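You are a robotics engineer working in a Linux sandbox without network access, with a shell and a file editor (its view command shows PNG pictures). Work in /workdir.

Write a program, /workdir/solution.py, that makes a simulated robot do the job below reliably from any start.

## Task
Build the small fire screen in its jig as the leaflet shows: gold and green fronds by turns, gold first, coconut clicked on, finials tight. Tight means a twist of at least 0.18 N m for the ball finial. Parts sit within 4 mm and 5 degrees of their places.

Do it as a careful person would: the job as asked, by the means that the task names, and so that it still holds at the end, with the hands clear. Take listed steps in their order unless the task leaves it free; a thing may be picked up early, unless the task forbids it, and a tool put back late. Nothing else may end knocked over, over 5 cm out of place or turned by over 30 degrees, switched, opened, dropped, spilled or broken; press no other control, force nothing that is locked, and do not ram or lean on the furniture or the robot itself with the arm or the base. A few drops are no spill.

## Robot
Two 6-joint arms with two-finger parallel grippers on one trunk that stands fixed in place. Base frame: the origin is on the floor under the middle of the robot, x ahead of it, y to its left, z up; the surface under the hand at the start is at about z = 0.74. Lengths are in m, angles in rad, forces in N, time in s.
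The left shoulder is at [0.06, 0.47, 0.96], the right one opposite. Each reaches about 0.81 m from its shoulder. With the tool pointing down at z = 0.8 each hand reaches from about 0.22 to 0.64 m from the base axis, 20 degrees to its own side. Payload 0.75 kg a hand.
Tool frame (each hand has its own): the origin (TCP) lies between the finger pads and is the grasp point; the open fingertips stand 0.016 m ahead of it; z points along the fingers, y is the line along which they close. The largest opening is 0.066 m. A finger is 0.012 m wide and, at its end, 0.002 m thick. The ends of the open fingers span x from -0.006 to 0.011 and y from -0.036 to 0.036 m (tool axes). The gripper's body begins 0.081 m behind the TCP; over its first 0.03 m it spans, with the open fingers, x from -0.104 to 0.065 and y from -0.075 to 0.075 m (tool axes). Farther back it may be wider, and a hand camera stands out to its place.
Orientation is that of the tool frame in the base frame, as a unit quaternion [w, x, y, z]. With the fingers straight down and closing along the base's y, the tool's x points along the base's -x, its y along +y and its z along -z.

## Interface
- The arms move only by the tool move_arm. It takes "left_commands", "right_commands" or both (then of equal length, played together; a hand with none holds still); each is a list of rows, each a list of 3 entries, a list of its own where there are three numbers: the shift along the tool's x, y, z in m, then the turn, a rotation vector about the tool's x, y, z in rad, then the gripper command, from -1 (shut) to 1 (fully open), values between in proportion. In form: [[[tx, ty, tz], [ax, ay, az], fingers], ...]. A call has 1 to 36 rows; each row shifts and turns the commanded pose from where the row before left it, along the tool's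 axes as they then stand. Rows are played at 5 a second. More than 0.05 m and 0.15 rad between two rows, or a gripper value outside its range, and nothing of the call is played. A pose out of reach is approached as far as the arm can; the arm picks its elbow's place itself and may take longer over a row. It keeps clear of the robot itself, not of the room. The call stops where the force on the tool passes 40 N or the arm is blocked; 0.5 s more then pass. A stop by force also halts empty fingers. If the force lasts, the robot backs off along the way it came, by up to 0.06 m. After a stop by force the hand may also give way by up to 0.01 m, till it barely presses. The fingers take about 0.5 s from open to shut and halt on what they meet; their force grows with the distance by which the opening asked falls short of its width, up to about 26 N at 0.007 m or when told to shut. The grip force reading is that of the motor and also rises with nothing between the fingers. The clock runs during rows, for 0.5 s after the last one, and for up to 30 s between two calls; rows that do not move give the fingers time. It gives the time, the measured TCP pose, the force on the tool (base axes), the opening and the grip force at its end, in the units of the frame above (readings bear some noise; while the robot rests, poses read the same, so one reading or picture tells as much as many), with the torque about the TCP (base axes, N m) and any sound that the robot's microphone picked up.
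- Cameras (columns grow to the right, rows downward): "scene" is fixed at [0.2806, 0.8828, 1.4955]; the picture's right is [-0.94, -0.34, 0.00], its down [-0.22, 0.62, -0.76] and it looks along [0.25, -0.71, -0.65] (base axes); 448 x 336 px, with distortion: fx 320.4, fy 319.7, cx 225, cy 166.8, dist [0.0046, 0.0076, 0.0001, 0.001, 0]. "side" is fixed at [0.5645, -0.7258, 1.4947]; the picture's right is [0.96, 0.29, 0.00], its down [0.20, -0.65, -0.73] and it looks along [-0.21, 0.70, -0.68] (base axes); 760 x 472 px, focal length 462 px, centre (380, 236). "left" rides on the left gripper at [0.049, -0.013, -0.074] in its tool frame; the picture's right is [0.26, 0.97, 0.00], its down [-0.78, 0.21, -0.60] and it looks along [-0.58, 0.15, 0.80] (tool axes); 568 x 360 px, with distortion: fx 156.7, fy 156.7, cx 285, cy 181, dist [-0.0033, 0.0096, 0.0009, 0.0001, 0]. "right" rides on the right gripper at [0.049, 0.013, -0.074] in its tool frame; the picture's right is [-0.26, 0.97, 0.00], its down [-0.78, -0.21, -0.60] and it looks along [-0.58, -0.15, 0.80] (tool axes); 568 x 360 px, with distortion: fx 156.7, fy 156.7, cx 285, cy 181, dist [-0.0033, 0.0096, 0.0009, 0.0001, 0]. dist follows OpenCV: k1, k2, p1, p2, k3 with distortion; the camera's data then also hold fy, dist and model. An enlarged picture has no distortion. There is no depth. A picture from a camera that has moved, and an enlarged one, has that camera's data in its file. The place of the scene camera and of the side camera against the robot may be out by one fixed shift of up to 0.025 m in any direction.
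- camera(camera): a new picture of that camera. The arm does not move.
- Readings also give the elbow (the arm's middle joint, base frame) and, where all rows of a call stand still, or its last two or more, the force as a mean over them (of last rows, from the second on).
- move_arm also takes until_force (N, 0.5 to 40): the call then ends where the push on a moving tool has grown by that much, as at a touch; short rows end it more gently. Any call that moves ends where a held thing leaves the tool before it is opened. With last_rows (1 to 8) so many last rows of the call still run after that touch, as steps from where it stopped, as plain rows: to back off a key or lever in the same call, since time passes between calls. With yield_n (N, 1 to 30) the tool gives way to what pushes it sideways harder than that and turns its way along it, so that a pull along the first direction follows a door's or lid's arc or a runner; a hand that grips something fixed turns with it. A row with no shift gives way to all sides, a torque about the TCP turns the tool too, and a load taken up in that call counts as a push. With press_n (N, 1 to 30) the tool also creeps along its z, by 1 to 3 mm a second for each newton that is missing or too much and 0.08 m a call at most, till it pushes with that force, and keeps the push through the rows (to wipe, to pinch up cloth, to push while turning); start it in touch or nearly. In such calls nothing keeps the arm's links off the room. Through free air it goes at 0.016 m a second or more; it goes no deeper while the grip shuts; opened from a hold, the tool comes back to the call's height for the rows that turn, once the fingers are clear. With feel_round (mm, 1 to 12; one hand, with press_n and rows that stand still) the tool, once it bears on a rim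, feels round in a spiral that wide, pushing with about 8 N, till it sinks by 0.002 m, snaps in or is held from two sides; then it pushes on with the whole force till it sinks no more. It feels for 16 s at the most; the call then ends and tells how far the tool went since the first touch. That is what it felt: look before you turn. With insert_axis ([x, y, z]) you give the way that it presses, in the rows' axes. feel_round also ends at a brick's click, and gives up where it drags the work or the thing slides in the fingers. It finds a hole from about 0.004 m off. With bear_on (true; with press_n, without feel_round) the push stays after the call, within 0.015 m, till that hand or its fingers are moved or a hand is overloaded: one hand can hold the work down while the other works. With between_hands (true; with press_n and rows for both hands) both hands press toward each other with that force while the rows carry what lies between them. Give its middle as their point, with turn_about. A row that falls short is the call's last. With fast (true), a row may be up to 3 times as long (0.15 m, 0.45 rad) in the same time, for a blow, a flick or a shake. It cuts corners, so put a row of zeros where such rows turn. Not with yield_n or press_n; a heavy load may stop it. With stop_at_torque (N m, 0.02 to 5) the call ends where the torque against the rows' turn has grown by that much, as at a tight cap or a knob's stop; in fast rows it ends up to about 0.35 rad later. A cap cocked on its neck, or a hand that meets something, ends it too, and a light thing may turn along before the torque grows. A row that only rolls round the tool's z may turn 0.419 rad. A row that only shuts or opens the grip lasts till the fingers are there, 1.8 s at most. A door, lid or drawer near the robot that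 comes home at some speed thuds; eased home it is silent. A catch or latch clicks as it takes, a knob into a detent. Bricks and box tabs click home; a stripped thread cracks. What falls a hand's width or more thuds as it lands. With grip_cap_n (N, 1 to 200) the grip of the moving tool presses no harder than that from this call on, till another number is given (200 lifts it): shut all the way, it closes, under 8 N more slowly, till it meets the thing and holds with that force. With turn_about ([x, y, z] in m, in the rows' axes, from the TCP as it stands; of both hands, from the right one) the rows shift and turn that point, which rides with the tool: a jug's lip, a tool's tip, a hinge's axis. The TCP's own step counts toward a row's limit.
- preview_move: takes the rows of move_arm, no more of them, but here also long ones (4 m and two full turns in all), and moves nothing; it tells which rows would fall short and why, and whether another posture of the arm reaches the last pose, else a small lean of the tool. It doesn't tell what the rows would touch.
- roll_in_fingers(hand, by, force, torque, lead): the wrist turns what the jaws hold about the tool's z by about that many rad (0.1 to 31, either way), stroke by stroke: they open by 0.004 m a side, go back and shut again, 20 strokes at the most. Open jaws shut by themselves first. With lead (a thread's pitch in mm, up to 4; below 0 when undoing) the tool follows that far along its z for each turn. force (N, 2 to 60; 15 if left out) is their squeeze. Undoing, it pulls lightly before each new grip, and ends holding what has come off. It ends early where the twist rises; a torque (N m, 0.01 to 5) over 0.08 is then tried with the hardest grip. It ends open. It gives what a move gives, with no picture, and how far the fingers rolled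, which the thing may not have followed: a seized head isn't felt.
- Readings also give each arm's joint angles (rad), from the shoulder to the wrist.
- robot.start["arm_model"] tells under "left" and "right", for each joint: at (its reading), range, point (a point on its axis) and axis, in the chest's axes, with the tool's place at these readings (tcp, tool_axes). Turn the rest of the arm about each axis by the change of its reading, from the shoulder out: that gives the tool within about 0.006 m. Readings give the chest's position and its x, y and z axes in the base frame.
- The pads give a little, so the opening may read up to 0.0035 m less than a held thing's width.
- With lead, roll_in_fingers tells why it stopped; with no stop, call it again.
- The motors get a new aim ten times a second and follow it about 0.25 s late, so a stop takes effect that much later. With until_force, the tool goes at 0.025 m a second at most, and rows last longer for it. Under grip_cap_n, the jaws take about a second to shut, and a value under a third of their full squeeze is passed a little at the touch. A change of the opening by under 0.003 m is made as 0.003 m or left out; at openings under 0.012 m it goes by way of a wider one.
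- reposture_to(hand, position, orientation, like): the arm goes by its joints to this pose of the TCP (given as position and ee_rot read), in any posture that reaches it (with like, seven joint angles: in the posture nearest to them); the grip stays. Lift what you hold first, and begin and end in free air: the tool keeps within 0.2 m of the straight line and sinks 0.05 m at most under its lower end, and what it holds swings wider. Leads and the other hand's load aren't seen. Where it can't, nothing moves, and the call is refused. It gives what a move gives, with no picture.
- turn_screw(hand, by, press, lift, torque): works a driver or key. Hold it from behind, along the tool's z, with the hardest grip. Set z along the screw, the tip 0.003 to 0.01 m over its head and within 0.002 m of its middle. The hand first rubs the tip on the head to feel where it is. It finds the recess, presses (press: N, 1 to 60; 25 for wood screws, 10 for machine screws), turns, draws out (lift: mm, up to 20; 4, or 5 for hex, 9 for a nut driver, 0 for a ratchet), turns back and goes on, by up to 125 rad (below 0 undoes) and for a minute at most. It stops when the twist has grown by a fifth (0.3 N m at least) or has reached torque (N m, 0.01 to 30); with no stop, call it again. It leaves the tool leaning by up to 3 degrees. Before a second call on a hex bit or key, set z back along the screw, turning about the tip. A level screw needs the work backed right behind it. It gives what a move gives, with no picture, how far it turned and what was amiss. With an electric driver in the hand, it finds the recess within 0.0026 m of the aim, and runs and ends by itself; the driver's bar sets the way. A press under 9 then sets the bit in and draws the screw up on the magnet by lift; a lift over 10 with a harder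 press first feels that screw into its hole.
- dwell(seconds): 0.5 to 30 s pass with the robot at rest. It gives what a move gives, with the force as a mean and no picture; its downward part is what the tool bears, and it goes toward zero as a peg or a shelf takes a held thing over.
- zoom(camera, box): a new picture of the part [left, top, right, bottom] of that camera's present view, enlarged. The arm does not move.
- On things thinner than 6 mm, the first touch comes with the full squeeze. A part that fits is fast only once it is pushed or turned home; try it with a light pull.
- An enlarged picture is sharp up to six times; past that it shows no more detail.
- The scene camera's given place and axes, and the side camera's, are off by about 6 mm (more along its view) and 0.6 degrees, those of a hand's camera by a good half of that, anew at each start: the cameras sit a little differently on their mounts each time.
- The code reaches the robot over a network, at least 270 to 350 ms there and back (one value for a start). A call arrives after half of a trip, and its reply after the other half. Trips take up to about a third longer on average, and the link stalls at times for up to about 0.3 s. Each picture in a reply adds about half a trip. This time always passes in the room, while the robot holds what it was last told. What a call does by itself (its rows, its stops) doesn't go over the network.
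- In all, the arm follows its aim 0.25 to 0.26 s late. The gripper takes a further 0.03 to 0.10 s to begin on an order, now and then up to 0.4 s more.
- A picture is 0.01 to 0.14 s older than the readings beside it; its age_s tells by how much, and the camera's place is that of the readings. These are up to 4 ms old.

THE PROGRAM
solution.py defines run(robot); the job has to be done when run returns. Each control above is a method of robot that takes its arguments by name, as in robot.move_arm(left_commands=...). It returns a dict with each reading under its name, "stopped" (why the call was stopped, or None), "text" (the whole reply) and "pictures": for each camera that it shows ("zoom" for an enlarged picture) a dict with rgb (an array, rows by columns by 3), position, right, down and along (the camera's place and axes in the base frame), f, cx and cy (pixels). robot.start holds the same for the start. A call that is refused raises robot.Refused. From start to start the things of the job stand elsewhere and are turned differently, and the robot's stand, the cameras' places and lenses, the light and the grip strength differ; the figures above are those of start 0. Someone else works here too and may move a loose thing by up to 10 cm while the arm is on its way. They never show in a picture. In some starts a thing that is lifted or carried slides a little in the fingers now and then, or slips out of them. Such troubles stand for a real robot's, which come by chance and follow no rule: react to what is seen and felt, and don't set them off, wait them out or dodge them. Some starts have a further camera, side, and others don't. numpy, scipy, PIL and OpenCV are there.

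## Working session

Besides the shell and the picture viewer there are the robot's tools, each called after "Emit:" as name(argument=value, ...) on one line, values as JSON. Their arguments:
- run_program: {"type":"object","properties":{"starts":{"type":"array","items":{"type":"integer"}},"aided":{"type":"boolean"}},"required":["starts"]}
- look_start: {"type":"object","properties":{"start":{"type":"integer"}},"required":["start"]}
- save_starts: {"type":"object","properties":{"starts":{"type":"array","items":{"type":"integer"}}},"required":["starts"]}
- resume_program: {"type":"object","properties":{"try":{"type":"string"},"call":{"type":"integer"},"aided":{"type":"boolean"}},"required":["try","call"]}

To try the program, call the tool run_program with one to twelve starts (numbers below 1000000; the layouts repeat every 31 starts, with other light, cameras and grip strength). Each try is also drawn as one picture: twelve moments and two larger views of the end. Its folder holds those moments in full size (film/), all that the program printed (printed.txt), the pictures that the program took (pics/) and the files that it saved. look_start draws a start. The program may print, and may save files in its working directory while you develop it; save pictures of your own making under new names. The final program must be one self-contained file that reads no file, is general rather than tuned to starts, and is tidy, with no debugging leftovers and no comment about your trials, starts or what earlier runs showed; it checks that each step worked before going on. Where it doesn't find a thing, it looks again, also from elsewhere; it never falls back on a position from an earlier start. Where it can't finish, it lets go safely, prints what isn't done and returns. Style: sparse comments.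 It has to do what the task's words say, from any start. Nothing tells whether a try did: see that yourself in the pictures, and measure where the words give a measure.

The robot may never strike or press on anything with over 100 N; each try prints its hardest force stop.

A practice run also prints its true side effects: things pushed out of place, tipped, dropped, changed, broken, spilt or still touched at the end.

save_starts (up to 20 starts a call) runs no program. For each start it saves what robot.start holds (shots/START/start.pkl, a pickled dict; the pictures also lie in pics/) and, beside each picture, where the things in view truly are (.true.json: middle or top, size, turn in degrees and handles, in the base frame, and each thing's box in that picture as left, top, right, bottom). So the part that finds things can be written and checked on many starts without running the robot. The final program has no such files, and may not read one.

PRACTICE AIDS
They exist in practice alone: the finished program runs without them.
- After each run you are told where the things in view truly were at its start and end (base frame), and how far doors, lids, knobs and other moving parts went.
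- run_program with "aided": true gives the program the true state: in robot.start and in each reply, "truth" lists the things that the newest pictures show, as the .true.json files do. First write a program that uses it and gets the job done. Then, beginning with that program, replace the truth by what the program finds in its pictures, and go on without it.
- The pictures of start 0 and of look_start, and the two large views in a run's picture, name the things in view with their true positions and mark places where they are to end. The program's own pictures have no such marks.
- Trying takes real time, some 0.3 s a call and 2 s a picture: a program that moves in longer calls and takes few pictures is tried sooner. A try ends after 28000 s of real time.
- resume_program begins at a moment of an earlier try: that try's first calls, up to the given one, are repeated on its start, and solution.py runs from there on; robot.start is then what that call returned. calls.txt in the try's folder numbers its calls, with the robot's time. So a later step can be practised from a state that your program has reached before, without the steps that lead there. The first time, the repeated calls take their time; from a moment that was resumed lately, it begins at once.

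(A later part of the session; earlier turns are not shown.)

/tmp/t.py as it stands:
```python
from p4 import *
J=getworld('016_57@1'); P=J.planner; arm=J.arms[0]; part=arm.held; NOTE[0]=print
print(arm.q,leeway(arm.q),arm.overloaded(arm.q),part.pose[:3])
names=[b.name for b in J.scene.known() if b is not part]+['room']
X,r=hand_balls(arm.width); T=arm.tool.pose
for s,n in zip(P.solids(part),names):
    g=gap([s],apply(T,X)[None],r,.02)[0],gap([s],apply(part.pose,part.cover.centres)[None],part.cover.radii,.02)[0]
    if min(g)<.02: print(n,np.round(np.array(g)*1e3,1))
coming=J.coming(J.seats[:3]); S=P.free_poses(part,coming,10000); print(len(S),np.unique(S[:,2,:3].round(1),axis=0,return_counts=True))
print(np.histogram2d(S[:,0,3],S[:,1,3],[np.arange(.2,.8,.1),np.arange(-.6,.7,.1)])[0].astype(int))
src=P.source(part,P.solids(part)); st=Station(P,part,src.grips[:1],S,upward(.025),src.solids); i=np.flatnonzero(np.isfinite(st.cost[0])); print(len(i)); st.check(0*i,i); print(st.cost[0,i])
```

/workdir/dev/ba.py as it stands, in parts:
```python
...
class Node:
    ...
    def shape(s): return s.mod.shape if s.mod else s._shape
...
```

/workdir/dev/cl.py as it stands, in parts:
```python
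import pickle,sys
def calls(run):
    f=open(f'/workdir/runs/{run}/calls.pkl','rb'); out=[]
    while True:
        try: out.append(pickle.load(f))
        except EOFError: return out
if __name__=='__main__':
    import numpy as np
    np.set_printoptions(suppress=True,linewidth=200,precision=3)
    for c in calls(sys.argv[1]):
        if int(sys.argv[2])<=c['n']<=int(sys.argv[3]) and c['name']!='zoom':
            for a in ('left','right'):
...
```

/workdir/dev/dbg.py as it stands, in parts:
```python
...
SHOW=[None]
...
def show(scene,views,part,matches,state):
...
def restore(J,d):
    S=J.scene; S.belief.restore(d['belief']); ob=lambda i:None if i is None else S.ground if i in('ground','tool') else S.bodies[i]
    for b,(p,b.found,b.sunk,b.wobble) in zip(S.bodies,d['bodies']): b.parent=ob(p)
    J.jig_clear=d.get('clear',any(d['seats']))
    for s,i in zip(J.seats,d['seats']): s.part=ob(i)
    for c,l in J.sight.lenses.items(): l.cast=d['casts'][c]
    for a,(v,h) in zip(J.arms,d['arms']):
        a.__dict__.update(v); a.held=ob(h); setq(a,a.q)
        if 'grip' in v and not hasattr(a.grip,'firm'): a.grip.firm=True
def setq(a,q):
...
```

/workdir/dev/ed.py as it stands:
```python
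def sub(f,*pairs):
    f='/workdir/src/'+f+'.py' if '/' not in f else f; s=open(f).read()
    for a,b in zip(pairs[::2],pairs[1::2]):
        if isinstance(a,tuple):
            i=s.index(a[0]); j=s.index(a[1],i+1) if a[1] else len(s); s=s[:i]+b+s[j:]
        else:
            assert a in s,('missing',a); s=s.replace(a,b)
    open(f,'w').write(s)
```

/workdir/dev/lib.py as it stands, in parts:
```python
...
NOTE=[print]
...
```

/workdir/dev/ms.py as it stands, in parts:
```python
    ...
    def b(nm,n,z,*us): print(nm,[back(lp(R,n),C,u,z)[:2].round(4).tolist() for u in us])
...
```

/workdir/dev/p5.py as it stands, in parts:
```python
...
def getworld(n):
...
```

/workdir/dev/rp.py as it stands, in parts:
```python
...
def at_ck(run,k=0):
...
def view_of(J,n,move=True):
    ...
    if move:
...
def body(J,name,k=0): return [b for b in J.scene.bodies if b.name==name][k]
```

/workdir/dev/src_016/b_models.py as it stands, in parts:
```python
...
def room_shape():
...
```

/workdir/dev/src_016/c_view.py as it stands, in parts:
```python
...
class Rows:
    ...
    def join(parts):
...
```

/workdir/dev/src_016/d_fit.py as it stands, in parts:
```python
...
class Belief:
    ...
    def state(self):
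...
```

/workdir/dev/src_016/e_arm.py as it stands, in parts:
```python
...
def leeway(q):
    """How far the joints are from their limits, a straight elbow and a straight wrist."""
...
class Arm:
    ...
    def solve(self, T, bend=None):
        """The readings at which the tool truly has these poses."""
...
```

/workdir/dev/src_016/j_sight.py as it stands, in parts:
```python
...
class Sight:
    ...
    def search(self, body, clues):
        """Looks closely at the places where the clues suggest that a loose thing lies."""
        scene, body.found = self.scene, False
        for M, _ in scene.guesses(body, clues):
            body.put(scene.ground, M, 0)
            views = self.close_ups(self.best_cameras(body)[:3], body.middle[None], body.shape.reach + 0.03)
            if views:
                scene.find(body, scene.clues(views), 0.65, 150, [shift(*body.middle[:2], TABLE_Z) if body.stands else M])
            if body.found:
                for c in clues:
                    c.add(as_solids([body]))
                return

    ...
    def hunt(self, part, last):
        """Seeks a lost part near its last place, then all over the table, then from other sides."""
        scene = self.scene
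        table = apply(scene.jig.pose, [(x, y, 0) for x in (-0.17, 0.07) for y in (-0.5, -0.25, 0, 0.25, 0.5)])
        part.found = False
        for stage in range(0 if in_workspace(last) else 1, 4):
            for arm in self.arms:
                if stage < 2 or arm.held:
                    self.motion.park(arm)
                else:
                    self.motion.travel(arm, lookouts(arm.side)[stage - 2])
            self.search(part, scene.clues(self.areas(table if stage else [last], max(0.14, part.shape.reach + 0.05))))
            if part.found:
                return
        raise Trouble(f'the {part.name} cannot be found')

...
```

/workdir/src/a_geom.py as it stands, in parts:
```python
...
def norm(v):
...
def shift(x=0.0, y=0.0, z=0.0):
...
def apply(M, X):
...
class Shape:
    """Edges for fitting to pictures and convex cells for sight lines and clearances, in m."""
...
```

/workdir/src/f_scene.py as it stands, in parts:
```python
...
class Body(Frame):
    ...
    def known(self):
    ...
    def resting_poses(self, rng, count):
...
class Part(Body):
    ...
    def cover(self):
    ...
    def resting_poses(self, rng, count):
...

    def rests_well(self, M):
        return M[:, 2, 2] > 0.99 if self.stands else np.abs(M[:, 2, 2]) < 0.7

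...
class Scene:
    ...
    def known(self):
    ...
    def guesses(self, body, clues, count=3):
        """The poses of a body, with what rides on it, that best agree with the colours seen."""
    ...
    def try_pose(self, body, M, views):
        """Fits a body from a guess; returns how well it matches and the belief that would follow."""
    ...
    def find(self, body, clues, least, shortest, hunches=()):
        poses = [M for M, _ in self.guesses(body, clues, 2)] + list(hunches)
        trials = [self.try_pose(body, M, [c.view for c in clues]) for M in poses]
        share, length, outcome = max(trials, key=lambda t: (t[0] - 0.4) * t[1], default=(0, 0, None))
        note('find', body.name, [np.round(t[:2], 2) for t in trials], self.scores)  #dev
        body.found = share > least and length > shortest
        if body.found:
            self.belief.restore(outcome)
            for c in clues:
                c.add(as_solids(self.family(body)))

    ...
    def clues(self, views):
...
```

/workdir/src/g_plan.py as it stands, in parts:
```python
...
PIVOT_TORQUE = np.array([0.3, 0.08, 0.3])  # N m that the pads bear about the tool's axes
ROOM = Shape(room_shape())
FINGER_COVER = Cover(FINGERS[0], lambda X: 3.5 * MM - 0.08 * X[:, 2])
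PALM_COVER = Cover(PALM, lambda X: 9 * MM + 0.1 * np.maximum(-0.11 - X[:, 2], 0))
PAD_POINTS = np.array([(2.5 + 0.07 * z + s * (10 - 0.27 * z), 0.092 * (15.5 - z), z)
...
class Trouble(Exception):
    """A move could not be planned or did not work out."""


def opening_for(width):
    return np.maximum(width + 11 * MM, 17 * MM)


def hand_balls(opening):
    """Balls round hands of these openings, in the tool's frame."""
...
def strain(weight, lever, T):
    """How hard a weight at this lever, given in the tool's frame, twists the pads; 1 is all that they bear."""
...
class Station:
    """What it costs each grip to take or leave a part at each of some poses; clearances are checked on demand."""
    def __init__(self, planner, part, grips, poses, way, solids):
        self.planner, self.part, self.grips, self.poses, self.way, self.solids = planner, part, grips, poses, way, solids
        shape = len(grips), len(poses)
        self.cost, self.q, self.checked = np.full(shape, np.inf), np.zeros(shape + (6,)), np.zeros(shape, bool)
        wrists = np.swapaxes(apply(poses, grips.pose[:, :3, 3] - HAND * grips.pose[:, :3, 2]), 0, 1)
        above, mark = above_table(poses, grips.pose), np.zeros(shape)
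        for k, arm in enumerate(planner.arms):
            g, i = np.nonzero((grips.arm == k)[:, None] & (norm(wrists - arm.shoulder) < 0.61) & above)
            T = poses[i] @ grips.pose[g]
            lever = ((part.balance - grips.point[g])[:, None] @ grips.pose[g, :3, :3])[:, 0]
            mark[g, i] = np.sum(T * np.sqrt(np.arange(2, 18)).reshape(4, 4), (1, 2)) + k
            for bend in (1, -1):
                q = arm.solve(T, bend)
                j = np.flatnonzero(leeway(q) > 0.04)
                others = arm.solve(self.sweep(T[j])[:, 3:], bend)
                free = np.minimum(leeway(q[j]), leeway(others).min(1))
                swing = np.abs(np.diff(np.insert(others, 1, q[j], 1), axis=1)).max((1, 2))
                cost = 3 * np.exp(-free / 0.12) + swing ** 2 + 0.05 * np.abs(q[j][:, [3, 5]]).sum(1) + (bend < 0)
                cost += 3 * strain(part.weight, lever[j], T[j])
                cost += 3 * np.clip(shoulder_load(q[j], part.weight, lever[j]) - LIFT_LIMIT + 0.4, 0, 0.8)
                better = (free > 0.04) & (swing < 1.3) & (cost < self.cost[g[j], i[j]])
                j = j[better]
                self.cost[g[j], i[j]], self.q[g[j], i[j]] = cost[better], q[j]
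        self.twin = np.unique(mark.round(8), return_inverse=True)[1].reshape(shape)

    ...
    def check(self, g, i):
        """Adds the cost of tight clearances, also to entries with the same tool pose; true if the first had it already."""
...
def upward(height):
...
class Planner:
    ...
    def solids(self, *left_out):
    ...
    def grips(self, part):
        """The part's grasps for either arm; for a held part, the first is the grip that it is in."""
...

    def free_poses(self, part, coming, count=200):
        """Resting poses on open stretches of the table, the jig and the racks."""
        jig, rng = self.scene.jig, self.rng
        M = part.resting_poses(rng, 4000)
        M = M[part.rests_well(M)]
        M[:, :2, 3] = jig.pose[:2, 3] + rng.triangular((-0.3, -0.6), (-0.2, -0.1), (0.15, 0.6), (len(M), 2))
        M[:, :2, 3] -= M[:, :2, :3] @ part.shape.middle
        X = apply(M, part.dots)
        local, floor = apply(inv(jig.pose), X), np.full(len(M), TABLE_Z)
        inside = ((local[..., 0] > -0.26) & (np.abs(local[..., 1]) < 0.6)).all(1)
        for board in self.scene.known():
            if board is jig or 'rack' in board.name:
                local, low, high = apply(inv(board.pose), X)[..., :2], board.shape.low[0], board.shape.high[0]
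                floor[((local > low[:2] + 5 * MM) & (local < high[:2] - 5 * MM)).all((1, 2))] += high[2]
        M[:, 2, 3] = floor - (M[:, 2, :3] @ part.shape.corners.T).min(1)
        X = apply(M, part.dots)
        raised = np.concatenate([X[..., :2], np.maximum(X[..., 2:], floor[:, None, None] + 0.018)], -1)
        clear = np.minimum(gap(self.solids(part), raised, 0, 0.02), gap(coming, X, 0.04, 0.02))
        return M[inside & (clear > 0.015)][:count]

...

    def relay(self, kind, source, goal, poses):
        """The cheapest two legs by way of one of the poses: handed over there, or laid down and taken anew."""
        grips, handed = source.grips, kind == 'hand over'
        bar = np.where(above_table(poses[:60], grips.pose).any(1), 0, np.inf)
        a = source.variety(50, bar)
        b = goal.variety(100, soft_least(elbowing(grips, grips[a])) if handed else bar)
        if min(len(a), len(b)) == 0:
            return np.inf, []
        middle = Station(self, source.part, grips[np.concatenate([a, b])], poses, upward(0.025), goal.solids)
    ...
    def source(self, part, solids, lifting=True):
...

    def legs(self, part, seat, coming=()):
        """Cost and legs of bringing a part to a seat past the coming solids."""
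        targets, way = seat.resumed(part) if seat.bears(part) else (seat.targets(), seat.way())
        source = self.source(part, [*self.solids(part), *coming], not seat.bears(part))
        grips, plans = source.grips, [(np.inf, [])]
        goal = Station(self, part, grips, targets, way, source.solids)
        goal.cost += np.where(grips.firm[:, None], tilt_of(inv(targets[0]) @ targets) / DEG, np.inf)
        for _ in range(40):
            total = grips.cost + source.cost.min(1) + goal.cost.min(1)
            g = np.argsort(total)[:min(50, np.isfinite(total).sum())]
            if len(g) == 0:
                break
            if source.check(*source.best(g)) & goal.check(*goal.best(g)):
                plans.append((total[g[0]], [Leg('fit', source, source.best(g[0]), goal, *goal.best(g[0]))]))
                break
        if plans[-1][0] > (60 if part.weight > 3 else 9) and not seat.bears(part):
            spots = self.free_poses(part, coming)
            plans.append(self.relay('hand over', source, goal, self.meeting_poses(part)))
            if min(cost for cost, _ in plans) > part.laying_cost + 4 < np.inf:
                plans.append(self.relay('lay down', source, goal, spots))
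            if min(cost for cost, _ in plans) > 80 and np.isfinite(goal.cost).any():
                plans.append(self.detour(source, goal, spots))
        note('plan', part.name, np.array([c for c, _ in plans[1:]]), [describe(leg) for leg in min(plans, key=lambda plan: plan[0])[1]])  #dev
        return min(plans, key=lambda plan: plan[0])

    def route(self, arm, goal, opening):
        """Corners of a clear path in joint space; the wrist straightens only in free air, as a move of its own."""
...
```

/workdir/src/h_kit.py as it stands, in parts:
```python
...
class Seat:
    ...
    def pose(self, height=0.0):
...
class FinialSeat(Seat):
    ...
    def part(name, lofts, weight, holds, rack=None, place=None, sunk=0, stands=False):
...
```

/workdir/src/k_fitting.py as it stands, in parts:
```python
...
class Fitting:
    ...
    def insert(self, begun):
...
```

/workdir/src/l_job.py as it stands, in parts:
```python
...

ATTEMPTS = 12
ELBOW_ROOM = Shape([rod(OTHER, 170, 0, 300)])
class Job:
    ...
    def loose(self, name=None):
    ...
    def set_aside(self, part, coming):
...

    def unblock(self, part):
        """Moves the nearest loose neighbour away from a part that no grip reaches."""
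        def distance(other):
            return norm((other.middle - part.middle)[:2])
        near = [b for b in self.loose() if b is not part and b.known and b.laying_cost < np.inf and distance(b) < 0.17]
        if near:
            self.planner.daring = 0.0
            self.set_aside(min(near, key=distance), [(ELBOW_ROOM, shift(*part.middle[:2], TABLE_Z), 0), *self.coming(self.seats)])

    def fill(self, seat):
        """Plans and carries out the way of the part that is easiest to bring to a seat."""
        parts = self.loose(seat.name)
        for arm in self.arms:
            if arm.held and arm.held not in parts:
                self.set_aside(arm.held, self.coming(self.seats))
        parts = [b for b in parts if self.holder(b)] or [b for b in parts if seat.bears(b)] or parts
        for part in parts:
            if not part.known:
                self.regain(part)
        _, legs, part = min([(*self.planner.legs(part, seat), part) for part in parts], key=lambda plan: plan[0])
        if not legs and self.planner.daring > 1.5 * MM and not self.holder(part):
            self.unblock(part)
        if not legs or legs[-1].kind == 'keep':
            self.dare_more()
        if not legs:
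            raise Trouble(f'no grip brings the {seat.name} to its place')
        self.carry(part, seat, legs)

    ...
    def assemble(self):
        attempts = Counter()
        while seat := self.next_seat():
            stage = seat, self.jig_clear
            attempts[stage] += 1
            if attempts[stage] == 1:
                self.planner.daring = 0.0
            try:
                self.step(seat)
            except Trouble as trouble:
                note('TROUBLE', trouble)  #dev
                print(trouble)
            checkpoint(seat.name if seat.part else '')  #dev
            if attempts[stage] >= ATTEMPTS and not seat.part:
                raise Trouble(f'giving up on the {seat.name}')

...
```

```bash
cd /workdir/dev; sed -i "s/if 'grip' in v and not/if v.get('grip') is not None and not/" dbg.py; python t.py
```

```text
[-0.61  0.54  1.67  0.53  0.42 -0.29] 0.2206829153718567 False [[ 0.02 -0.33  0.94  0.51]
 [ 0.   -0.94 -0.33  0.21]
 [ 1.    0.01 -0.01  0.83]]
rail rack [20. 20.]
jig [20. 20.]
socketed rail [20. 20.]
plain rail [20. 20.]
green rack [20. 20.]
drooping green frond [20. 20.]
arching green frond [20. 20.]
rising green frond [20. 20.]
upright green frond [20. 20.]
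gold rack [20. 20.]
drooping gold frond [20. 20.]
arching gold frond [20. 20.]
rising gold frond [20. 20.]
upright gold frond [20. 20.]
foot rack [20. 20.]
upright [20. 20.]
upright [20. 20.]
panel rack [20. 20.]
panel [20. 20.]
easel [20. 20.]
foot [20. 20.]
foot [20. 20.]
finial [20. 20.]
finial [20. 20.]
coconut [20. 20.]
room [20. 20.]
11 (array([[-1. ,  0.1, -0. ],
       [-1. ,  0.2, -0.1],
       [-0.3,  0.9, -0.2],
       [-0. , -1. ,  0.3],
       [-0. ,  1. , -0.2],
       [ 0.3, -0.9,  0.3],
       [ 1. ,  0.2, -0.1]]), array([2, 2, 1, 1, 2, 1, 2]))
[[0 0 0 0 0 0 0 0 0 0 1 0]
 [0 0 0 0 0 1 0 0 0 0 0 3]
 [1 0 0 0 0 0 0 0 0 0 0 2]
 [0 0 0 0 0 0 0 0 0 0 1 0]
 [0 0 0 0 0 0 0 0 0 0 0 0]
 [0 0 0 0 0 0 0 0 0 0 2 0]]
2
[3.42  inf]
```

```bash
cd /workdir/src; cat > /tmp/e1.py <<'EOF'
from ed import sub
sub('g_plan',("    def free_poses","    def relay"),'''    def unhindered(self, part, spots, coming):
        """Resting poses at those spots where the table, the jig or a rack has room."""
        jig, M = self.scene.jig, part.resting_poses(self.rng, len(spots))
        M[:, :2, 3] = spots - M[:, :2, :3] @ part.shape.middle
        M = M[part.rests_well(M)]
        X = apply(M, part.dots)
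        local, floor = apply(inv(jig.pose), X), np.full(len(M), TABLE_Z)
        inside = ((local[..., 0] > TABLE_EDGE + 0.02) & (np.abs(local[..., 1]) < 0.6)).all(1)
        for board in self.scene.known():
            if board is jig or 'rack' in board.name:
                local, low, high = apply(inv(board.pose), X)[..., :2], board.shape.low[0], board.shape.high[0]
                floor[((local > low[:2] + 5 * MM) & (local < high[:2] - 5 * MM)).all((1, 2))] += high[2]
        M[:, 2, 3] = floor - (M[:, 2, :3] @ part.shape.corners.T).min(1)
        X = apply(M, part.dots)
        raised = np.concatenate([X[..., :2], np.maximum(X[..., 2:], floor[:, None, None] + 0.018)], -1)
        clear = np.minimum(gap(self.solids(part), raised, 0, 0.02), gap(coming, X, 0.04, 0.02))
        return M[inside & (clear > 0.015)]

    def free_poses(self, part, coming, count=300):
        """Resting poses clear of what is there and what is coming; where they are scarce, more are sought next to them."""
        rng = self.rng
        M = self.unhindered(part, self.scene.jig.pose[:2, 3] + rng.triangular((-0.3, -0.6), (-0.2, -0.1), (0.15, 0.6), (5000, 2)), coming)
        if 0 < len(M) < count:
            spots = rng.normal(rng.choice(apply(M, part.shape.middle[None])[:, 0, :2], 5000), 0.012)
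            M = np.concatenate([M, self.unhindered(part, spots, coming)])
        return M[:count]

    def meeting_poses(self, part, count=500):
        """Poses in the free air between the arms and over the table; a part that is already held there comes first."""
        edge = self.scene.jig.pose[0, 3] + TABLE_EDGE
        middle = self.rng.uniform((edge + 0.07 * (part.weight < 3), -0.15, 0.92), (edge + 0.2, 0.2, 1.16), (count, 3))
        poses = pose(Rotation.random(count, self.rng).as_matrix(), middle) @ pose(p=-part.balance)
        if norm(middle - part.middle).min() < 0.06 and any(arm.held is part for arm in self.arms):
            poses[0] = part.pose
        return poses[gap(self.solids(part), apply(poses, part.cover.centres), part.cover.radii, 0.03) > 0.025]

'''," ROOM = Shape(room_shape())\n"[1:],"ROOM = Shape(room_shape())\nTABLE_EDGE = -0.28  # from the middle of the jig\n")
EOF
PYTHONPATH=../dev python /tmp/e1.py; cd ../dev; cat > t.py <<'EOF'
from p4 import *
J=getworld('016_57@1'); P=J.planner; arm=J.arms[0]; part=arm.held; NOTE[0]=print
coming=J.coming(J.seats[:3]); t=time.time(); S=P.free_poses(part,coming,10000); print(len(S),time.time()-t)
print(np.histogram2d(S[:,0,3],S[:,1,3],[np.arange(.2,.8,.1),np.arange(-.6,.7,.1)])[0].astype(int))
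src=P.source(part,P.solids(part)); st=Station(P,part,src.grips[:1],S,upward(.025),src.solids); i=np.flatnonzero(np.isfinite(st.cost[0])); print(len(i)); st.check(0*i,i)
for k in i[np.argsort(st.cost[0,i])][:14]:
    t=time.time()
    try: r=len(P.route(arm,arm.solve(shift(z=.025)@S[k]@inv(part.local),np.sign(st.q[0,k,4])),arm.width))
    except Trouble as e: r=e
    print(round(st.cost[0,k],1),S[k,:3,3],st.q[0,k],r,round(time.time()-t,1))
EOF
python t.py
```

```text
600 1.2064378261566162
[[ 15   5   5   0   0   0   0   0   0   0   1   0]
 [ 30   2  13   0   0   0   0   0   0   0   3   2]
 [  8   0   0   0   0   0   0   0   0   4   6   6]
 [  4   0   0   0   0   0   0   0   0  12  51   0]
 [  0   0   0   0  12  23  28   0   3  60 123  14]
 [ 14   0   0   0   8   6   0   0   0  68  54  20]]
47
2.6 [0.6  0.42 0.75] [-0.17  0.83  1.4   0.66  0.65 -1.1 ] 3 0.2
2.6 [0.61 0.43 0.75] [-0.16  0.85  1.37  0.66  0.72 -1.19] 3 0.1
2.8 [0.61 0.44 0.75] [-0.14  0.86  1.34  0.65  0.71 -1.11] 3 0.1
2.8 [0.61 0.4  0.75] [-0.22  0.88  1.29  0.65  0.82 -1.27] 3 0.2
2.9 [0.59 0.4  0.75] [-0.18  0.76  1.54  0.62  0.43 -0.8 ] 4 0.2
3.0 [0.6  0.39 0.75] [-0.18  0.79  1.48  0.53  0.42 -0.64] 3 0.3
3.9 [0.59 0.43 0.75] [-0.19  0.82  1.43  0.74  0.68 -1.07] 3 0.1
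3.9 [0.6  0.41 0.75] [-0.1   0.77  1.54 -0.12  0.29  0.39] 4 0.3
3.9 [0.62 0.41 0.75] [-0.19  0.88  1.32  0.68  0.66 -0.91] 3 0.3
4.0 [0.61 0.41 0.75] [-0.09  0.78  1.52 -0.19  0.29  0.52] 4 0.2
4.2 [0.3  0.51 0.75] [ 0.05  0.28  2.73  2.53  0.42 -2.74] no clear path for the left arm 4.2
4.2 [0.6  0.42 0.75] [-0.08  0.76  1.55 -0.2   0.28  0.53] 4 0.2
4.4 [0.62 0.41 0.75] [-0.22  1.03  1.01  0.6   1.13 -1.31] 3 0.1
4.4 [0.59 0.43 0.75] [-0.07  0.74  1.6  -0.16  0.25  0.43] 4 0.1
```

```bash
cd /workdir/src; cat > /tmp/e1.py <<'EOF'
from ed import sub
sub('g_plan',"cost += 3 * strain(part.weight, lever[j], T[j])","cost += 3 * strain(part.weight, lever[j], T[j]) + 6 * np.maximum(q[j, 2] - 2.5, 0)",
'''    """A move could not be planned or did not work out."""
''','''    """A move could not be planned or did not work out."""
    setback = 0


class Lost(Trouble):
    """A part is nowhere to be seen."""
    setback = 7
''',
'''    def legs(self, part, seat, coming=()):
        """Cost and legs of bringing a part to a seat past the coming solids."""''','''    def legs(self, part, seat, coming=(), going=()):
        """Cost and legs of bringing a part to a seat, once the coming solids are there and the going parts are not."""''',
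"[*self.solids(part), *coming]","[*self.solids(part, *going), *coming]",
"        for _ in range(40):\n            total = grips.cost + source","        goal.cost += 5 * (part.weight > 3) * np.exp(-leeway(goal.q) / 0.25)\n        for _ in range(40):\n            total = grips.cost + source")
sub('j_sight',"raise Trouble(f'the {part.name} cannot be found')","raise Lost(f'the {part.name} cannot be found')",
"0.65, 150, [shift(*body.middle[:2], TABLE_Z) if body.stands else M])","0.65, 150, [M])")
sub('l_job',"ATTEMPTS = 12","ATTEMPTS = 18",("    def unblock","    def fill"),'''    def unblock(self, part, seat):
        """Moves a loose neighbour that keeps the hands from a part."""
        def distance(other):
            return norm((other.middle - part.middle)[:2])
        near = [b for b in self.loose() if b is not part and b.known and b.laying_cost < np.inf and distance(b) < 0.17]
        near.sort(key=distance)
        for k, other in enumerate(near[:4]):
            if self.planner.legs(part, seat, going=near[:k + 1])[1]:
                self.planner.daring = 0.0
                return self.set_aside(other, [(ELBOW_ROOM, shift(*part.middle[:2], TABLE_Z), 0), *self.coming(self.seats)])

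''',"self.unblock(part)","self.unblock(part, seat)",
"                print(trouble)\n            checkpoint","                print(trouble)\n                attempts[stage] += trouble.setback\n            checkpoint")
sub('f_scene',("        poses = [M for M, _ in self.guesses(body, clues, 2)]","        share, length, outcome = max"),'''        poses, trials = [M for M, _ in self.guesses(body, clues, 2)] + list(hunches), []
        small = body.shape.reach < 0.03
        for M in body.turned_over(poses[0]) + poses if poses and small else poses:
            trials.append(self.try_pose(body, M, [c.view for c in clues]))
            if small and trials[-1][0] > 0.88 and trials[-1][1] > 2 * shortest:
                break
''',"    def rests_well",'''    def turned_over(self, M):
        """Standing and lying poses about the middle of this one; colours alone hardly tell them apart in a small part."""
        middle, turns = apply(M, self.shape.middle), [np.eye(3), *rz(np.arange(12) * np.pi / 6) @ ry(85 * DEG)]
        return [shift(*middle[:2], TABLE_Z)] + [pose(R, middle) @ pose(p=-self.shape.middle) for R in turns]

    def rests_well''')
EOF
PYTHONPATH=../dev python /tmp/e1.py; cd ../dev; python p4.py 016_56@-1:8 016_57@-1:8 015_48@-1:7 2>&1 | cut -c1-330; grep -n "find coconut" ../runs/016_start60/log.txt | cut -c1-200 | head -20
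```

```text
== 016_56@-1 rising gold frond mid [125. 175.  -5.] y [ 0.82 -0.57 -0.08] z [-0.58 -0.81 -0.1 ]
src[ -0. -30.  70.] L unreachable
src[ -0. -30.  70.] R unreachable
goal L reach 1365 ok 571 / 1365 | 2.3 at [0 0 7] z [ 0.12 -0.67 -0.73] lee 0.41 | 2.4 at [0 0 7] z [ 0.21 -0.57 -0.8 ] lee 0.41 
goal R reach 529 ok 141 / 529 | 2.5 at [0 0 7] z [ 0.03  0.95 -0.32] lee 0.30 | 2.6 at [0 0 7] z [ 0.18  0.84 -0.51] lee 0.33 
== 016_57@-1 rising gold frond mid [ 37. -62.  16.] y [0.25 0.97 0.02] z [-0.97  0.25  0.03]
src[ 0.  0. 70.] L unreachable
src[ 0.  0. 70.] R reach 67 ok 0 / 67 {'rail rack': 1, 'jig': 50, 'socketed rail': 67, 'green rack': 35, 'drooping green frond': 1, 'arching green frond': 60, 'rising green frond': 42, 'upright green frond': 5, 'trunk': 1, 'foot': 67, 'room': 14}
goal L reach 1217 ok 482 / 1217 | 2.6 at [0 0 7] z [ 0.12 -0.68 -0.72] lee 0.32 | 2.6 at [0 0 7] z [ 0.24 -0.65 -0.72] lee 0.39 
goal R reach 1298 ok 381 / 1298 | 2.1 at [0 0 7] z [-0.16  0.96 -0.24] lee 0.49 | 2.1 at [0 0 7] z [-0.15  0.93 -0.34] lee 0.52 
== 015_48@-1 arching green frond mid [  55. -250.   12.] y [0.06 1.   0.06] z [-0.99  0.05  0.09]
src[ 0.  0. 70.] L unreachable
src[ 0.  0. 70.] R reach 43 ok 0 / 43 {'green rack': 43, 'rising green frond': 4, 'upright green frond': 1, 'upright': 3, 'room': 8}
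goal L reach 1272 ok 97 / 1272 | 2.1 at [0 0 7] z [-0.16 -0.94 -0.29] lee 0.47 | 2.2 at [0 0 7] z [ 0.01 -0.98 -0.19] lee 0.54 
goal R reach 1018 ok 173 / 1018 | 2.5 at [0 0 7] z [ 0.    0.91 -0.42] lee 0.37 | 2.7 at [0 0 7] z [ 0.    0.86 -0.51] lee 0.32 
25:[36 25s c17] find coconut [array([  0.06, 544.  ])] [(0.0, [656, -158, 744]), (0.0, [644, -132, 756])]
26:[39 25s c17] find coconut [array([  0.1, 532. ])] [(0.0, [601, 294, 754]), (0.0, [660, -197, 784])]
27:[42 25s c18] find coconut [array([  0.08, 548.  ])] [(0.0, [616, 326, 776]), (0.0, [672, -171, 755])]
550:[603 1070s c129] find coconut [array([ 0.5, 48. ]), array([ 0.6, 20. ]), array([  0.05, 308.  ])] [(0.2, [559, 198, 777]), (0.1, [597, 203, 755])]
551:[606 1070s c130] find coconut [array([ 0.44, 36.  ]), array([ 0.73, 44.  ]), array([  0.13, 412.  ])] [(0.2, [571, 179, 768]), (0.1, [578, 206, 764])]
552:[609 1070s c130] find coconut [array([ 0.43, 28.  ]), array([ 0.33, 12.  ]), array([  0.04, 316.  ])] [(0.1, [792, 242, 751]), (0.1, [593, 209, 748])]
553:[649 1070s c135] find coconut [array([  0.51, 668.  ]), array([  0.54, 672.  ]), array([  0.96, 636.  ])] [(2.1, [337, -298, 762]), (2.0, [335, -296, 762])]
563:[662 1125s c136] find coconut [array([  0.61, 672.  ]), array([  0.59, 660.  ]), array([  0.51, 640.  ])] [(2.2, [343, -308, 759]), (2.0, [340, -310, 758])]
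564:[665 1125s c137] find coconut [array([  0.6, 664. ]), array([  0.47, 624.  ]), array([  0.51, 632.  ])] [(2.0, [342, -308, 759]), (2.0, [353, -323, 751])]
565:[668 1125s c137] find coconut [array([  0.48, 648.  ]), array([  0.59, 572.  ]), array([  0.51, 632.  ])] [(2.0, [356, -323, 753]), (2.0, [354, -324, 749])]
566:[708 1125s c142] find coconut [array([  0.56, 668.  ]), array([  0.58, 540.  ]), array([  0.52, 628.  ])] [(2.0, [344, -308, 761]), (2.0, [350, -324, 748])]
567:[711 1125s c142] find coconut [array([  0.51, 680.  ]), array([  0.44, 660.  ]), array([  0.46, 632.  ])] [(2.0, [346, -310, 758]), (2.0, [347, -310, 757])]
568:[714 1125s c143] find coconut [array([  0.63, 680.  ]), array([  0.6, 676. ]), array([  0.5, 624. ])] [(2.1, [343, -311, 758]), (2.1, [343, -310, 759])]
571:[759 1171s c148] find coconut [array([  0.59, 780.  ]), array([  0.59, 780.  ]), array([  0.61, 788.  ])] [(2.2, [347, -316, 739]), (2.2, [346, -320, 739])]
572:[762 1171s c148] find coconut [array([  0.55, 867.89]), array([  0.55, 867.39]), array([  0.61, 776.  ])] [(2.2, [347, -318, 765]), (2.2, [344, -316, 763])]
573:[765 1171s c149] find coconut [array([  0.53, 857.  ]), array([  0.59, 780.  ]), array([  0.61, 788.  ])] [(2.3, [347, -317, 764]), (2.2, [346, -319, 742])]
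576:[808 1215s c154] find coconut [array([  0.44, 464.  ]), array([  0.45, 472.  ]), array([  0.54, 440.  ])] [(1.5, [347, -317, 762]), (1.5, [347, -314, 761])]
577:[810 1215s c154] find coconut [array([  0.42, 480.  ]), array([  0.51, 476.  ]), array([  0.49, 444.  ])] [(1.5, [348, -314, 762]), (1.5, [350, -320, 761])]
578:[812 1215s c154] find coconut [array([  0.42, 464.  ]), array([  0.42, 456.  ]), array([  0.6, 436. ])] [(1.5, [347, -318, 761]), (1.5, [352, -321, 760])]
583:[821 1258s c155] find coconut [array([  0.53, 664.  ]), array([  0.6, 668. ]), array([  0.54, 636.  ])] [(2.1, [345, -308, 760]), (2.0, [341, -310, 759])]
```

```bash
cd /workdir/dev; cat > t.py <<'EOF'
from p4 import *
from rp import *
ks=sorted(int(f.split('_')[-2]) for f in glob.glob('/workdir/runs/016_start60/ck_*')); print(ks)
for calls in [(660,661,662),(706,707,708),(757,758,759),(807,808)]:
    J=at_ck('016_start60',ks.index(655)); NOTE[0]=print; S=J.scene; b=body(J,'coconut'); b.found=False
    V=[view_of(J,n) for n in calls]; t=time.time(); S.find(b,S.clues(V),.65,150); print(b.found,b.pose[:3,2],b.middle*1e3,time.time()-t)
EOF
python t.py | cut -c1-600; rm -f ../v/*; cd ..; python mont.py v/a.png 3 0.7 $(ls runs/016_start60/pics/*.png | head -0) $(python - <<'EOF'
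import pickle,sys
sys.path.insert(0,'dev')
from rp import *
J=at_ck('016_start60',0)
print(' '.join(J.cs[n]['file'] for n in (660,661,662,757,758,759)))
EOF
)
```

```text
[43, 63, 100, 131, 162, 170, 219, 255, 288, 323, 360, 399, 417, 435, 481, 523, 534, 539, 548, 553, 558, 595, 655, 813, 972, 1131, 1290, 1459, 1524, 1560, 1587, 1623, 1713, 1714, 1727]
find coconut [array([  0.54, 628.  ]), array([  0.51, 624.  ]), array([  0.99, 660.  ])] [(2.1, [351, -324, 749]), (2.1, [355, -321, 759])]
True [ 0.94 -0.3   0.18] [ 347.35 -317.16  751.52] 0.27750611305236816
find coconut [array([  0.53, 628.  ]), array([  0.54, 628.  ]), array([  0.99, 660.  ])] [(2.0, [347, -308, 762]), (2.0, [343, -307, 759])]
True [ 0.94 -0.3   0.18] [ 347.46 -317.23  751.46] 0.26688385009765625
find coconut [array([  0.58, 788.  ]), array([  0.61, 784.  ]), array([  0.97, 824.  ])] [(2.3, [347, -318, 741]), (2.2, [347, -317, 764])]
True [ 0.94 -0.29  0.18] [ 347.59 -317.41  751.35] 0.3306312561035156
find coconut [array([  0.54, 448.  ]), array([  0.52, 444.  ]), array([  0.97, 468.  ])] [(1.5, [354, -321, 760]), (1.5, [354, -320, 758])]
True [ 0.94 -0.3   0.18] [ 347.53 -317.27  751.46] 0.17879390716552734
```

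View /workdir/v/a.png

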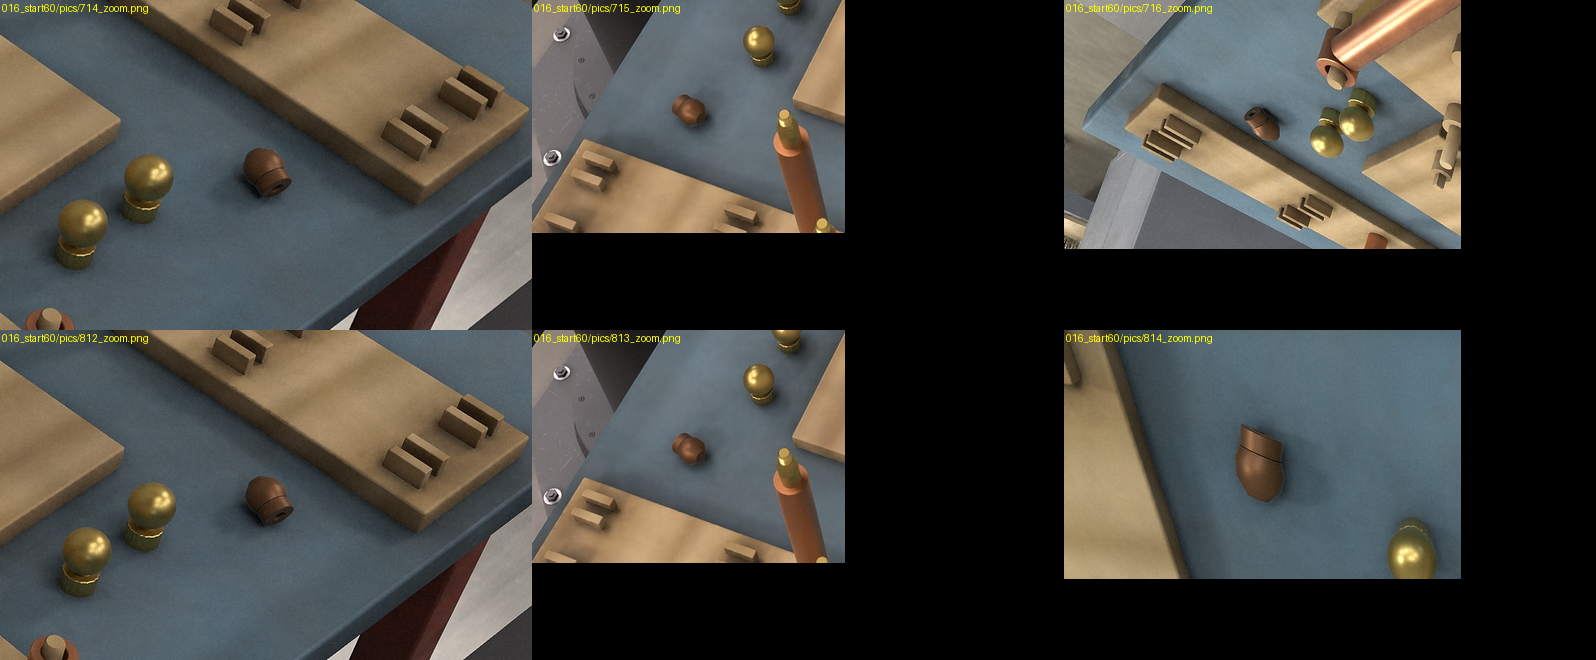

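```bash
cd /workdir; grep -n "rising gold" runs/016_start56/log.txt | cut -c1-250 | head -8; cd dev; cat > t.py <<'EOF'
from p4 import *
from rp import *
for k in (0,-1):
    J=at_ck('016_start56',k); b=body(J,'rising gold frond'); print(b.pose[:3]*[1,1,1,1e3],apply(b.pose,b.shape.corners)[:,2].min()*1e3,J.scene.jig.pose[:3,3]*1e3,body(J,'gold rack').pose[:3,3]*1e3,TABLE_Z)
print([ (n,c['kw'].get('camera'),c['file'][-12:]) for n,c in J.cs.items() if 14<n<24 and 'file' in c])
EOF
python t.py; grep -n "def show" -A14 dbg.py | cut -c1-200
```

```text
23:[18 23s c11] survey {'rail rack': 0.81, 'jig': 0.76, 'socketed rail': 0.77, 'plain rail': 0.86, 'green rack': 0.78, 'drooping green frond': 0.71, 'arching green frond': 0.76, 'rising green frond': 0.78, 'upright green frond': 0.75, 'gold rack': 0.
24:[21 23s c12] find rising gold frond [array([   0.63, 1023.96]), array([   0.31, 1308.15]), array([   0.63, 1217.44])] [(1.8, [670, 342, 739]), (1.7, [725, 236, 757])]
25:[24 23s c13] find rising gold frond [array([   0.82, 1304.5 ]), array([   0.55, 1158.63]), array([   0.53, 1486.49])] [(1.9, [679, 337, 732]), (1.8, [697, 328, 721])]
324:[347 588s c72] plan rising gold frond [inf inf] []
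325:[347 588s c72] TROUBLE no grip brings the rising gold frond to its place
327:[347 588s c76] plan rising gold frond [inf inf] []
328:[347 588s c76] TROUBLE no grip brings the rising gold frond to its place
330:[347 588s c79] plan rising gold frond [inf inf] []
[[ -0.01   0.81  -0.58 678.68]
 [  0.13  -0.57  -0.81 335.48]
 [ -0.99  -0.08  -0.1  739.48]] 728.3153228872084 [584.93 115.1  740.  ] [547.66 351.09 740.  ] 0.74
[[ -0.01   0.82  -0.58 678.21]
 [  0.13  -0.57  -0.81 335.48]
 [ -0.99  -0.08  -0.1  739.64]] 728.4609268608602 [584.29 115.39 740.  ] [547.94 351.49 740.  ] 0.74
[(15, 'left', '018_zoom.png'), (16, 'right', '019_zoom.png'), (17, 'scene', '020_zoom.png'), (18, 'side', '021_zoom.png'), (19, 'left', '022_zoom.png'), (20, 'side', '024_zoom.png'), (21, 'scene', '025_zoom.png'), (22, 'left', '026_zoom.png'), (23, 'side', '027_zoom.png')]
8:def show(scene,views,part,matches,state):
9-    new=scene.belief.values; M=part.pose; scene.belief.values=state[0]; M0=part.pose; scene.belief.values=new
10-    note('look',part.name,[v.camera for v in views],miss(M,M0),' '.join(f'{getattr(b,"name","f")[:9]}:{m[0]:.2f}/{m[1]:.0f}' for b,m in matches.items() if m[1]>0))
11-    if SHOW[0] and views and any(m[1] for m in matches.values()):
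12-        seen,like=scene.last; ims=[]; k=0; P={}
13-        for v,_,p,_ in seen: p.like=like[k:k+len(p)]; k+=len(p); P.setdefault(v,[]).append(p)
14-        for v in views:
15-            if v in P: p=Rows.join(P[v]); ims.append(draw(v,p,1,p.like>.1))
16-            else: ims.append(v.rgb[:,:,::-1])
17-        cv2.imwrite(SHOW[0](),tile([cv2.resize(i,(568,353),interpolation=cv2.INTER_AREA) if i.shape[1]>600 else i for i in ims],2),[1,88])
18-def snapshot(J):
19-    S=J.scene; ix=lambda b:None if b is None else 'ground' if b is S.ground else S.bodies.index(b) if b in S.bodies else 'tool'
20-    return dict(clear=J.jig_clear,belief=S.belief.state(),bodies=[(ix(b.parent),b.found,getattr(b,'sunk',0),b.wobble) for b in S.bodies],seats=[ix(s.part) for s in J.seats],
21-      casts={c:l.cast for c,l in J.sight.lenses.items()},
22-      arms=[({k:getattr(a,k,None) for k in 'play_slots opening sense q commanded width grip'.split()},ix(a.held)) for a in J.arms])
```

```bash
cd /workdir/dev; cat > t.py <<'EOF'
from p4 import *
from rp import *
import lib
J=at_ck('016_start56',0); S=J.scene; b=body(J,'rising gold frond'); NOTE[0]=print
V=[view_of(J,n) for n in (22,23,24)]; st=S.belief.state(); m=S.fit(V,[b],shrink=.1); SHOW[0]=lambda:'/workdir/v/a.jpg'; lib.show(S,V,b,m,st)
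for k in range(6):
    b.found=False; S.belief.restore(st); S.find(b,S.clues(V),.65,150); print(b.pose[:3,0],b.pose[:3,3]*1e3,apply(b.pose,b.shape.corners)[:,2].min()*1e3)
EOF
rm -f ../v/*; python t.py | cut -c1-200
```

```text
look rising gold frond ['left', 'side', 'scene'] [-1.  -0.2  0.6]mm [ 0.5 -0.4  0.8]deg rising go:0.83/1320
find rising gold frond [array([   0.67, 1188.95]), array([   0.45, 1265.82])] [(2.0, [661, 316, 755]), (1.9, [672, 331, 744])]
[0.5  0.67 0.55] [662.66 318.89 755.03] 726.3158143028354
find rising gold frond [array([   0.24, 1068.41]), array([   0.26, 1251.71])] [(1.9, [729, 248, 745]), (1.8, [664, 332, 751])]
[-0.01  0.13 -0.99] [678.68 335.48 739.48] 728.3153228872084
find rising gold frond [array([   0.32, 1336.53]), array([   0.59, 1341.  ])] [(1.9, [703, 324, 728]), (1.8, [666, 329, 745])]
[-0.01  0.13 -0.99] [678.68 335.48 739.48] 728.3153228872084
find rising gold frond [array([   0.33, 1092.04]), array([   0.24, 1352.84])] [(1.9, [714, 253, 758]), (1.8, [731, 234, 752])]
[-0.01  0.13 -0.99] [678.68 335.48 739.48] 728.3153228872084
find rising gold frond [array([   0.26, 1191.21]), array([   0.38, 1790.  ])] [(1.8, [709, 234, 766]), (1.8, [654, 319, 762])]
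[-0.01  0.13 -0.99] [678.68 335.48 739.48] 728.3153228872084
find rising gold frond [array([   0.51, 1341.01]), array([   0.5 , 1352.35])] [(1.8, [664, 325, 748]), (1.7, [722, 240, 752])]
[-0.01  0.13 -0.99] [678.68 335.48 739.48] 728.3153228872084
```

View /workdir/v/a.jpg

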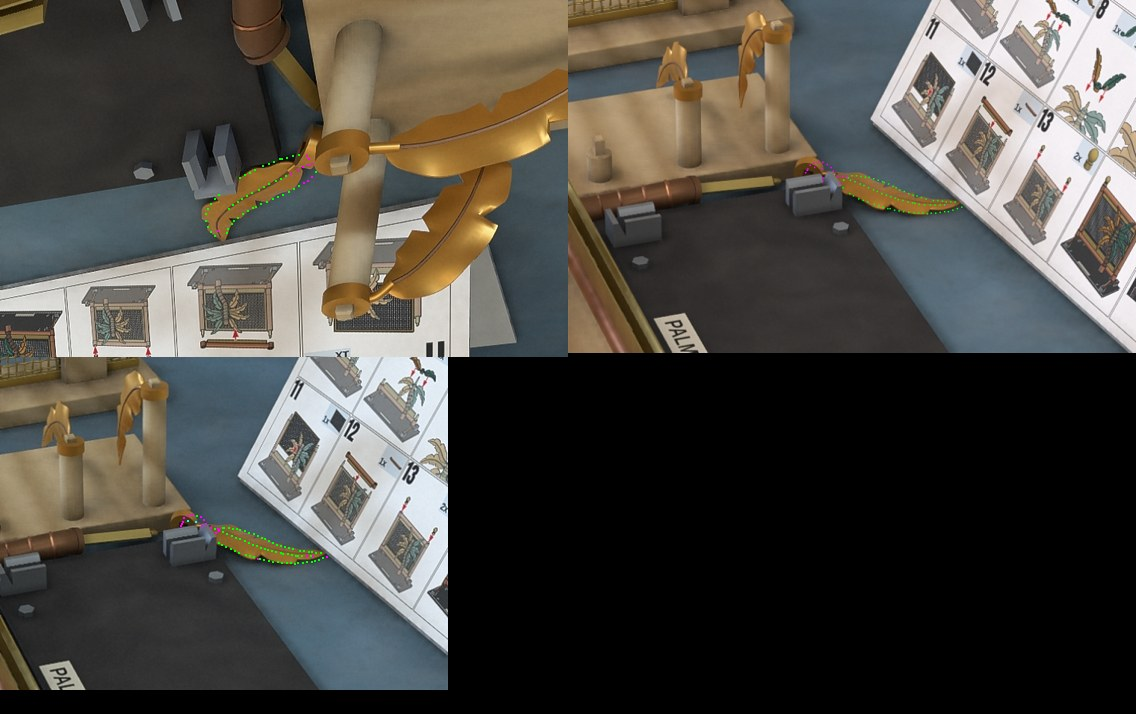

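```bash
cd /workdir; rm -f v/*; ls runs/016_start56/pics | sed -n 20,34p | tr '\n' ' '; python - <<'EOF'
import cv2,numpy as np
a=cv2.imread('runs/016_start56/pics/026_zoom.png'); b=cv2.imread('runs/016_start56/pics/027_zoom.png'); print(a.shape,b.shape)
A=cv2.resize(a[90:260,180:400],None,fx=3,fy=3,interpolation=cv2.INTER_CUBIC); B=cv2.resize(b[160:330,270:550],None,fx=3,fy=3,interpolation=cv2.INTER_CUBIC)
cv2.imwrite('v/a.png',np.hstack([A,B]))
EOF
cd dev; python tr.py 016_start56 "rising gold" 2>&1 | head -3 | cut -c1-250; python tr.py 016_start72 "rising gold" 2>&1 | head -3 | cut -c1-250;python tr.py 016_start58 "rising gold" 2>&1 | head -2 | cut -c1-250; cat tr.py; ls ../shots
```

```text
012_zoom.png 014_zoom.json 014_zoom.png 015_zoom.json 015_zoom.png 018_zoom.json 018_zoom.png 019_zoom.json 019_zoom.png 020_zoom.json 020_zoom.png 021_zoom.json 021_zoom.png 022_zoom.json 022_zoom.png (357, 568, 3) (472, 760, 3)
0 rising gold f [703.0, 281.0, 742.0, 152.0] [124, 25, 41]
0 rising gold f [664.0, 387.0, 768.0, 168.0] [124, 25, 41]
342 rising gold f [657.0, 390.0, 785.0, 167.0] [124, 25, 41]
345 rising gold f [283.0, 173.0, 1008.0, -118.0] [124, 25, 41]
0 rising gold f [441.0, 409.0, 794.0, -92.0] [124, 25, 41]
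372 rising gold f [442.0, 409.0, 823.0, -92.0] [124, 25, 41]
"truth history: python tr.py RUN name [from to]"
from cl import calls
import sys,numpy as np
last={}
for c in calls(sys.argv[1]):
    if len(sys.argv)>3 and not int(sys.argv[3])<=c['n']<=int(sys.argv[4]): continue
    for t in c['r'].get('truth') or []:
        if sys.argv[2] in t['name']:
            v=np.r_[np.array(t['centre'])*1e3,t['yaw']]; L=last.setdefault(t['name'],[])
            if not any(np.abs(v-w).max()<2.5 for w in L[-2:]): L.append(v); print(c['n'],t['name'][:13],v.round(1).tolist(),(np.array(t['size'])*1e3).round().astype(int).tolist() if 'size' in t else '')
0
1
10
11
12
13
14
15
16
17
18
19
2
20
21
22
23
24
25
26
27
28
29
3
30
31
32
33
34
35
36
37
38
39
4
5
6
7
8
9
```

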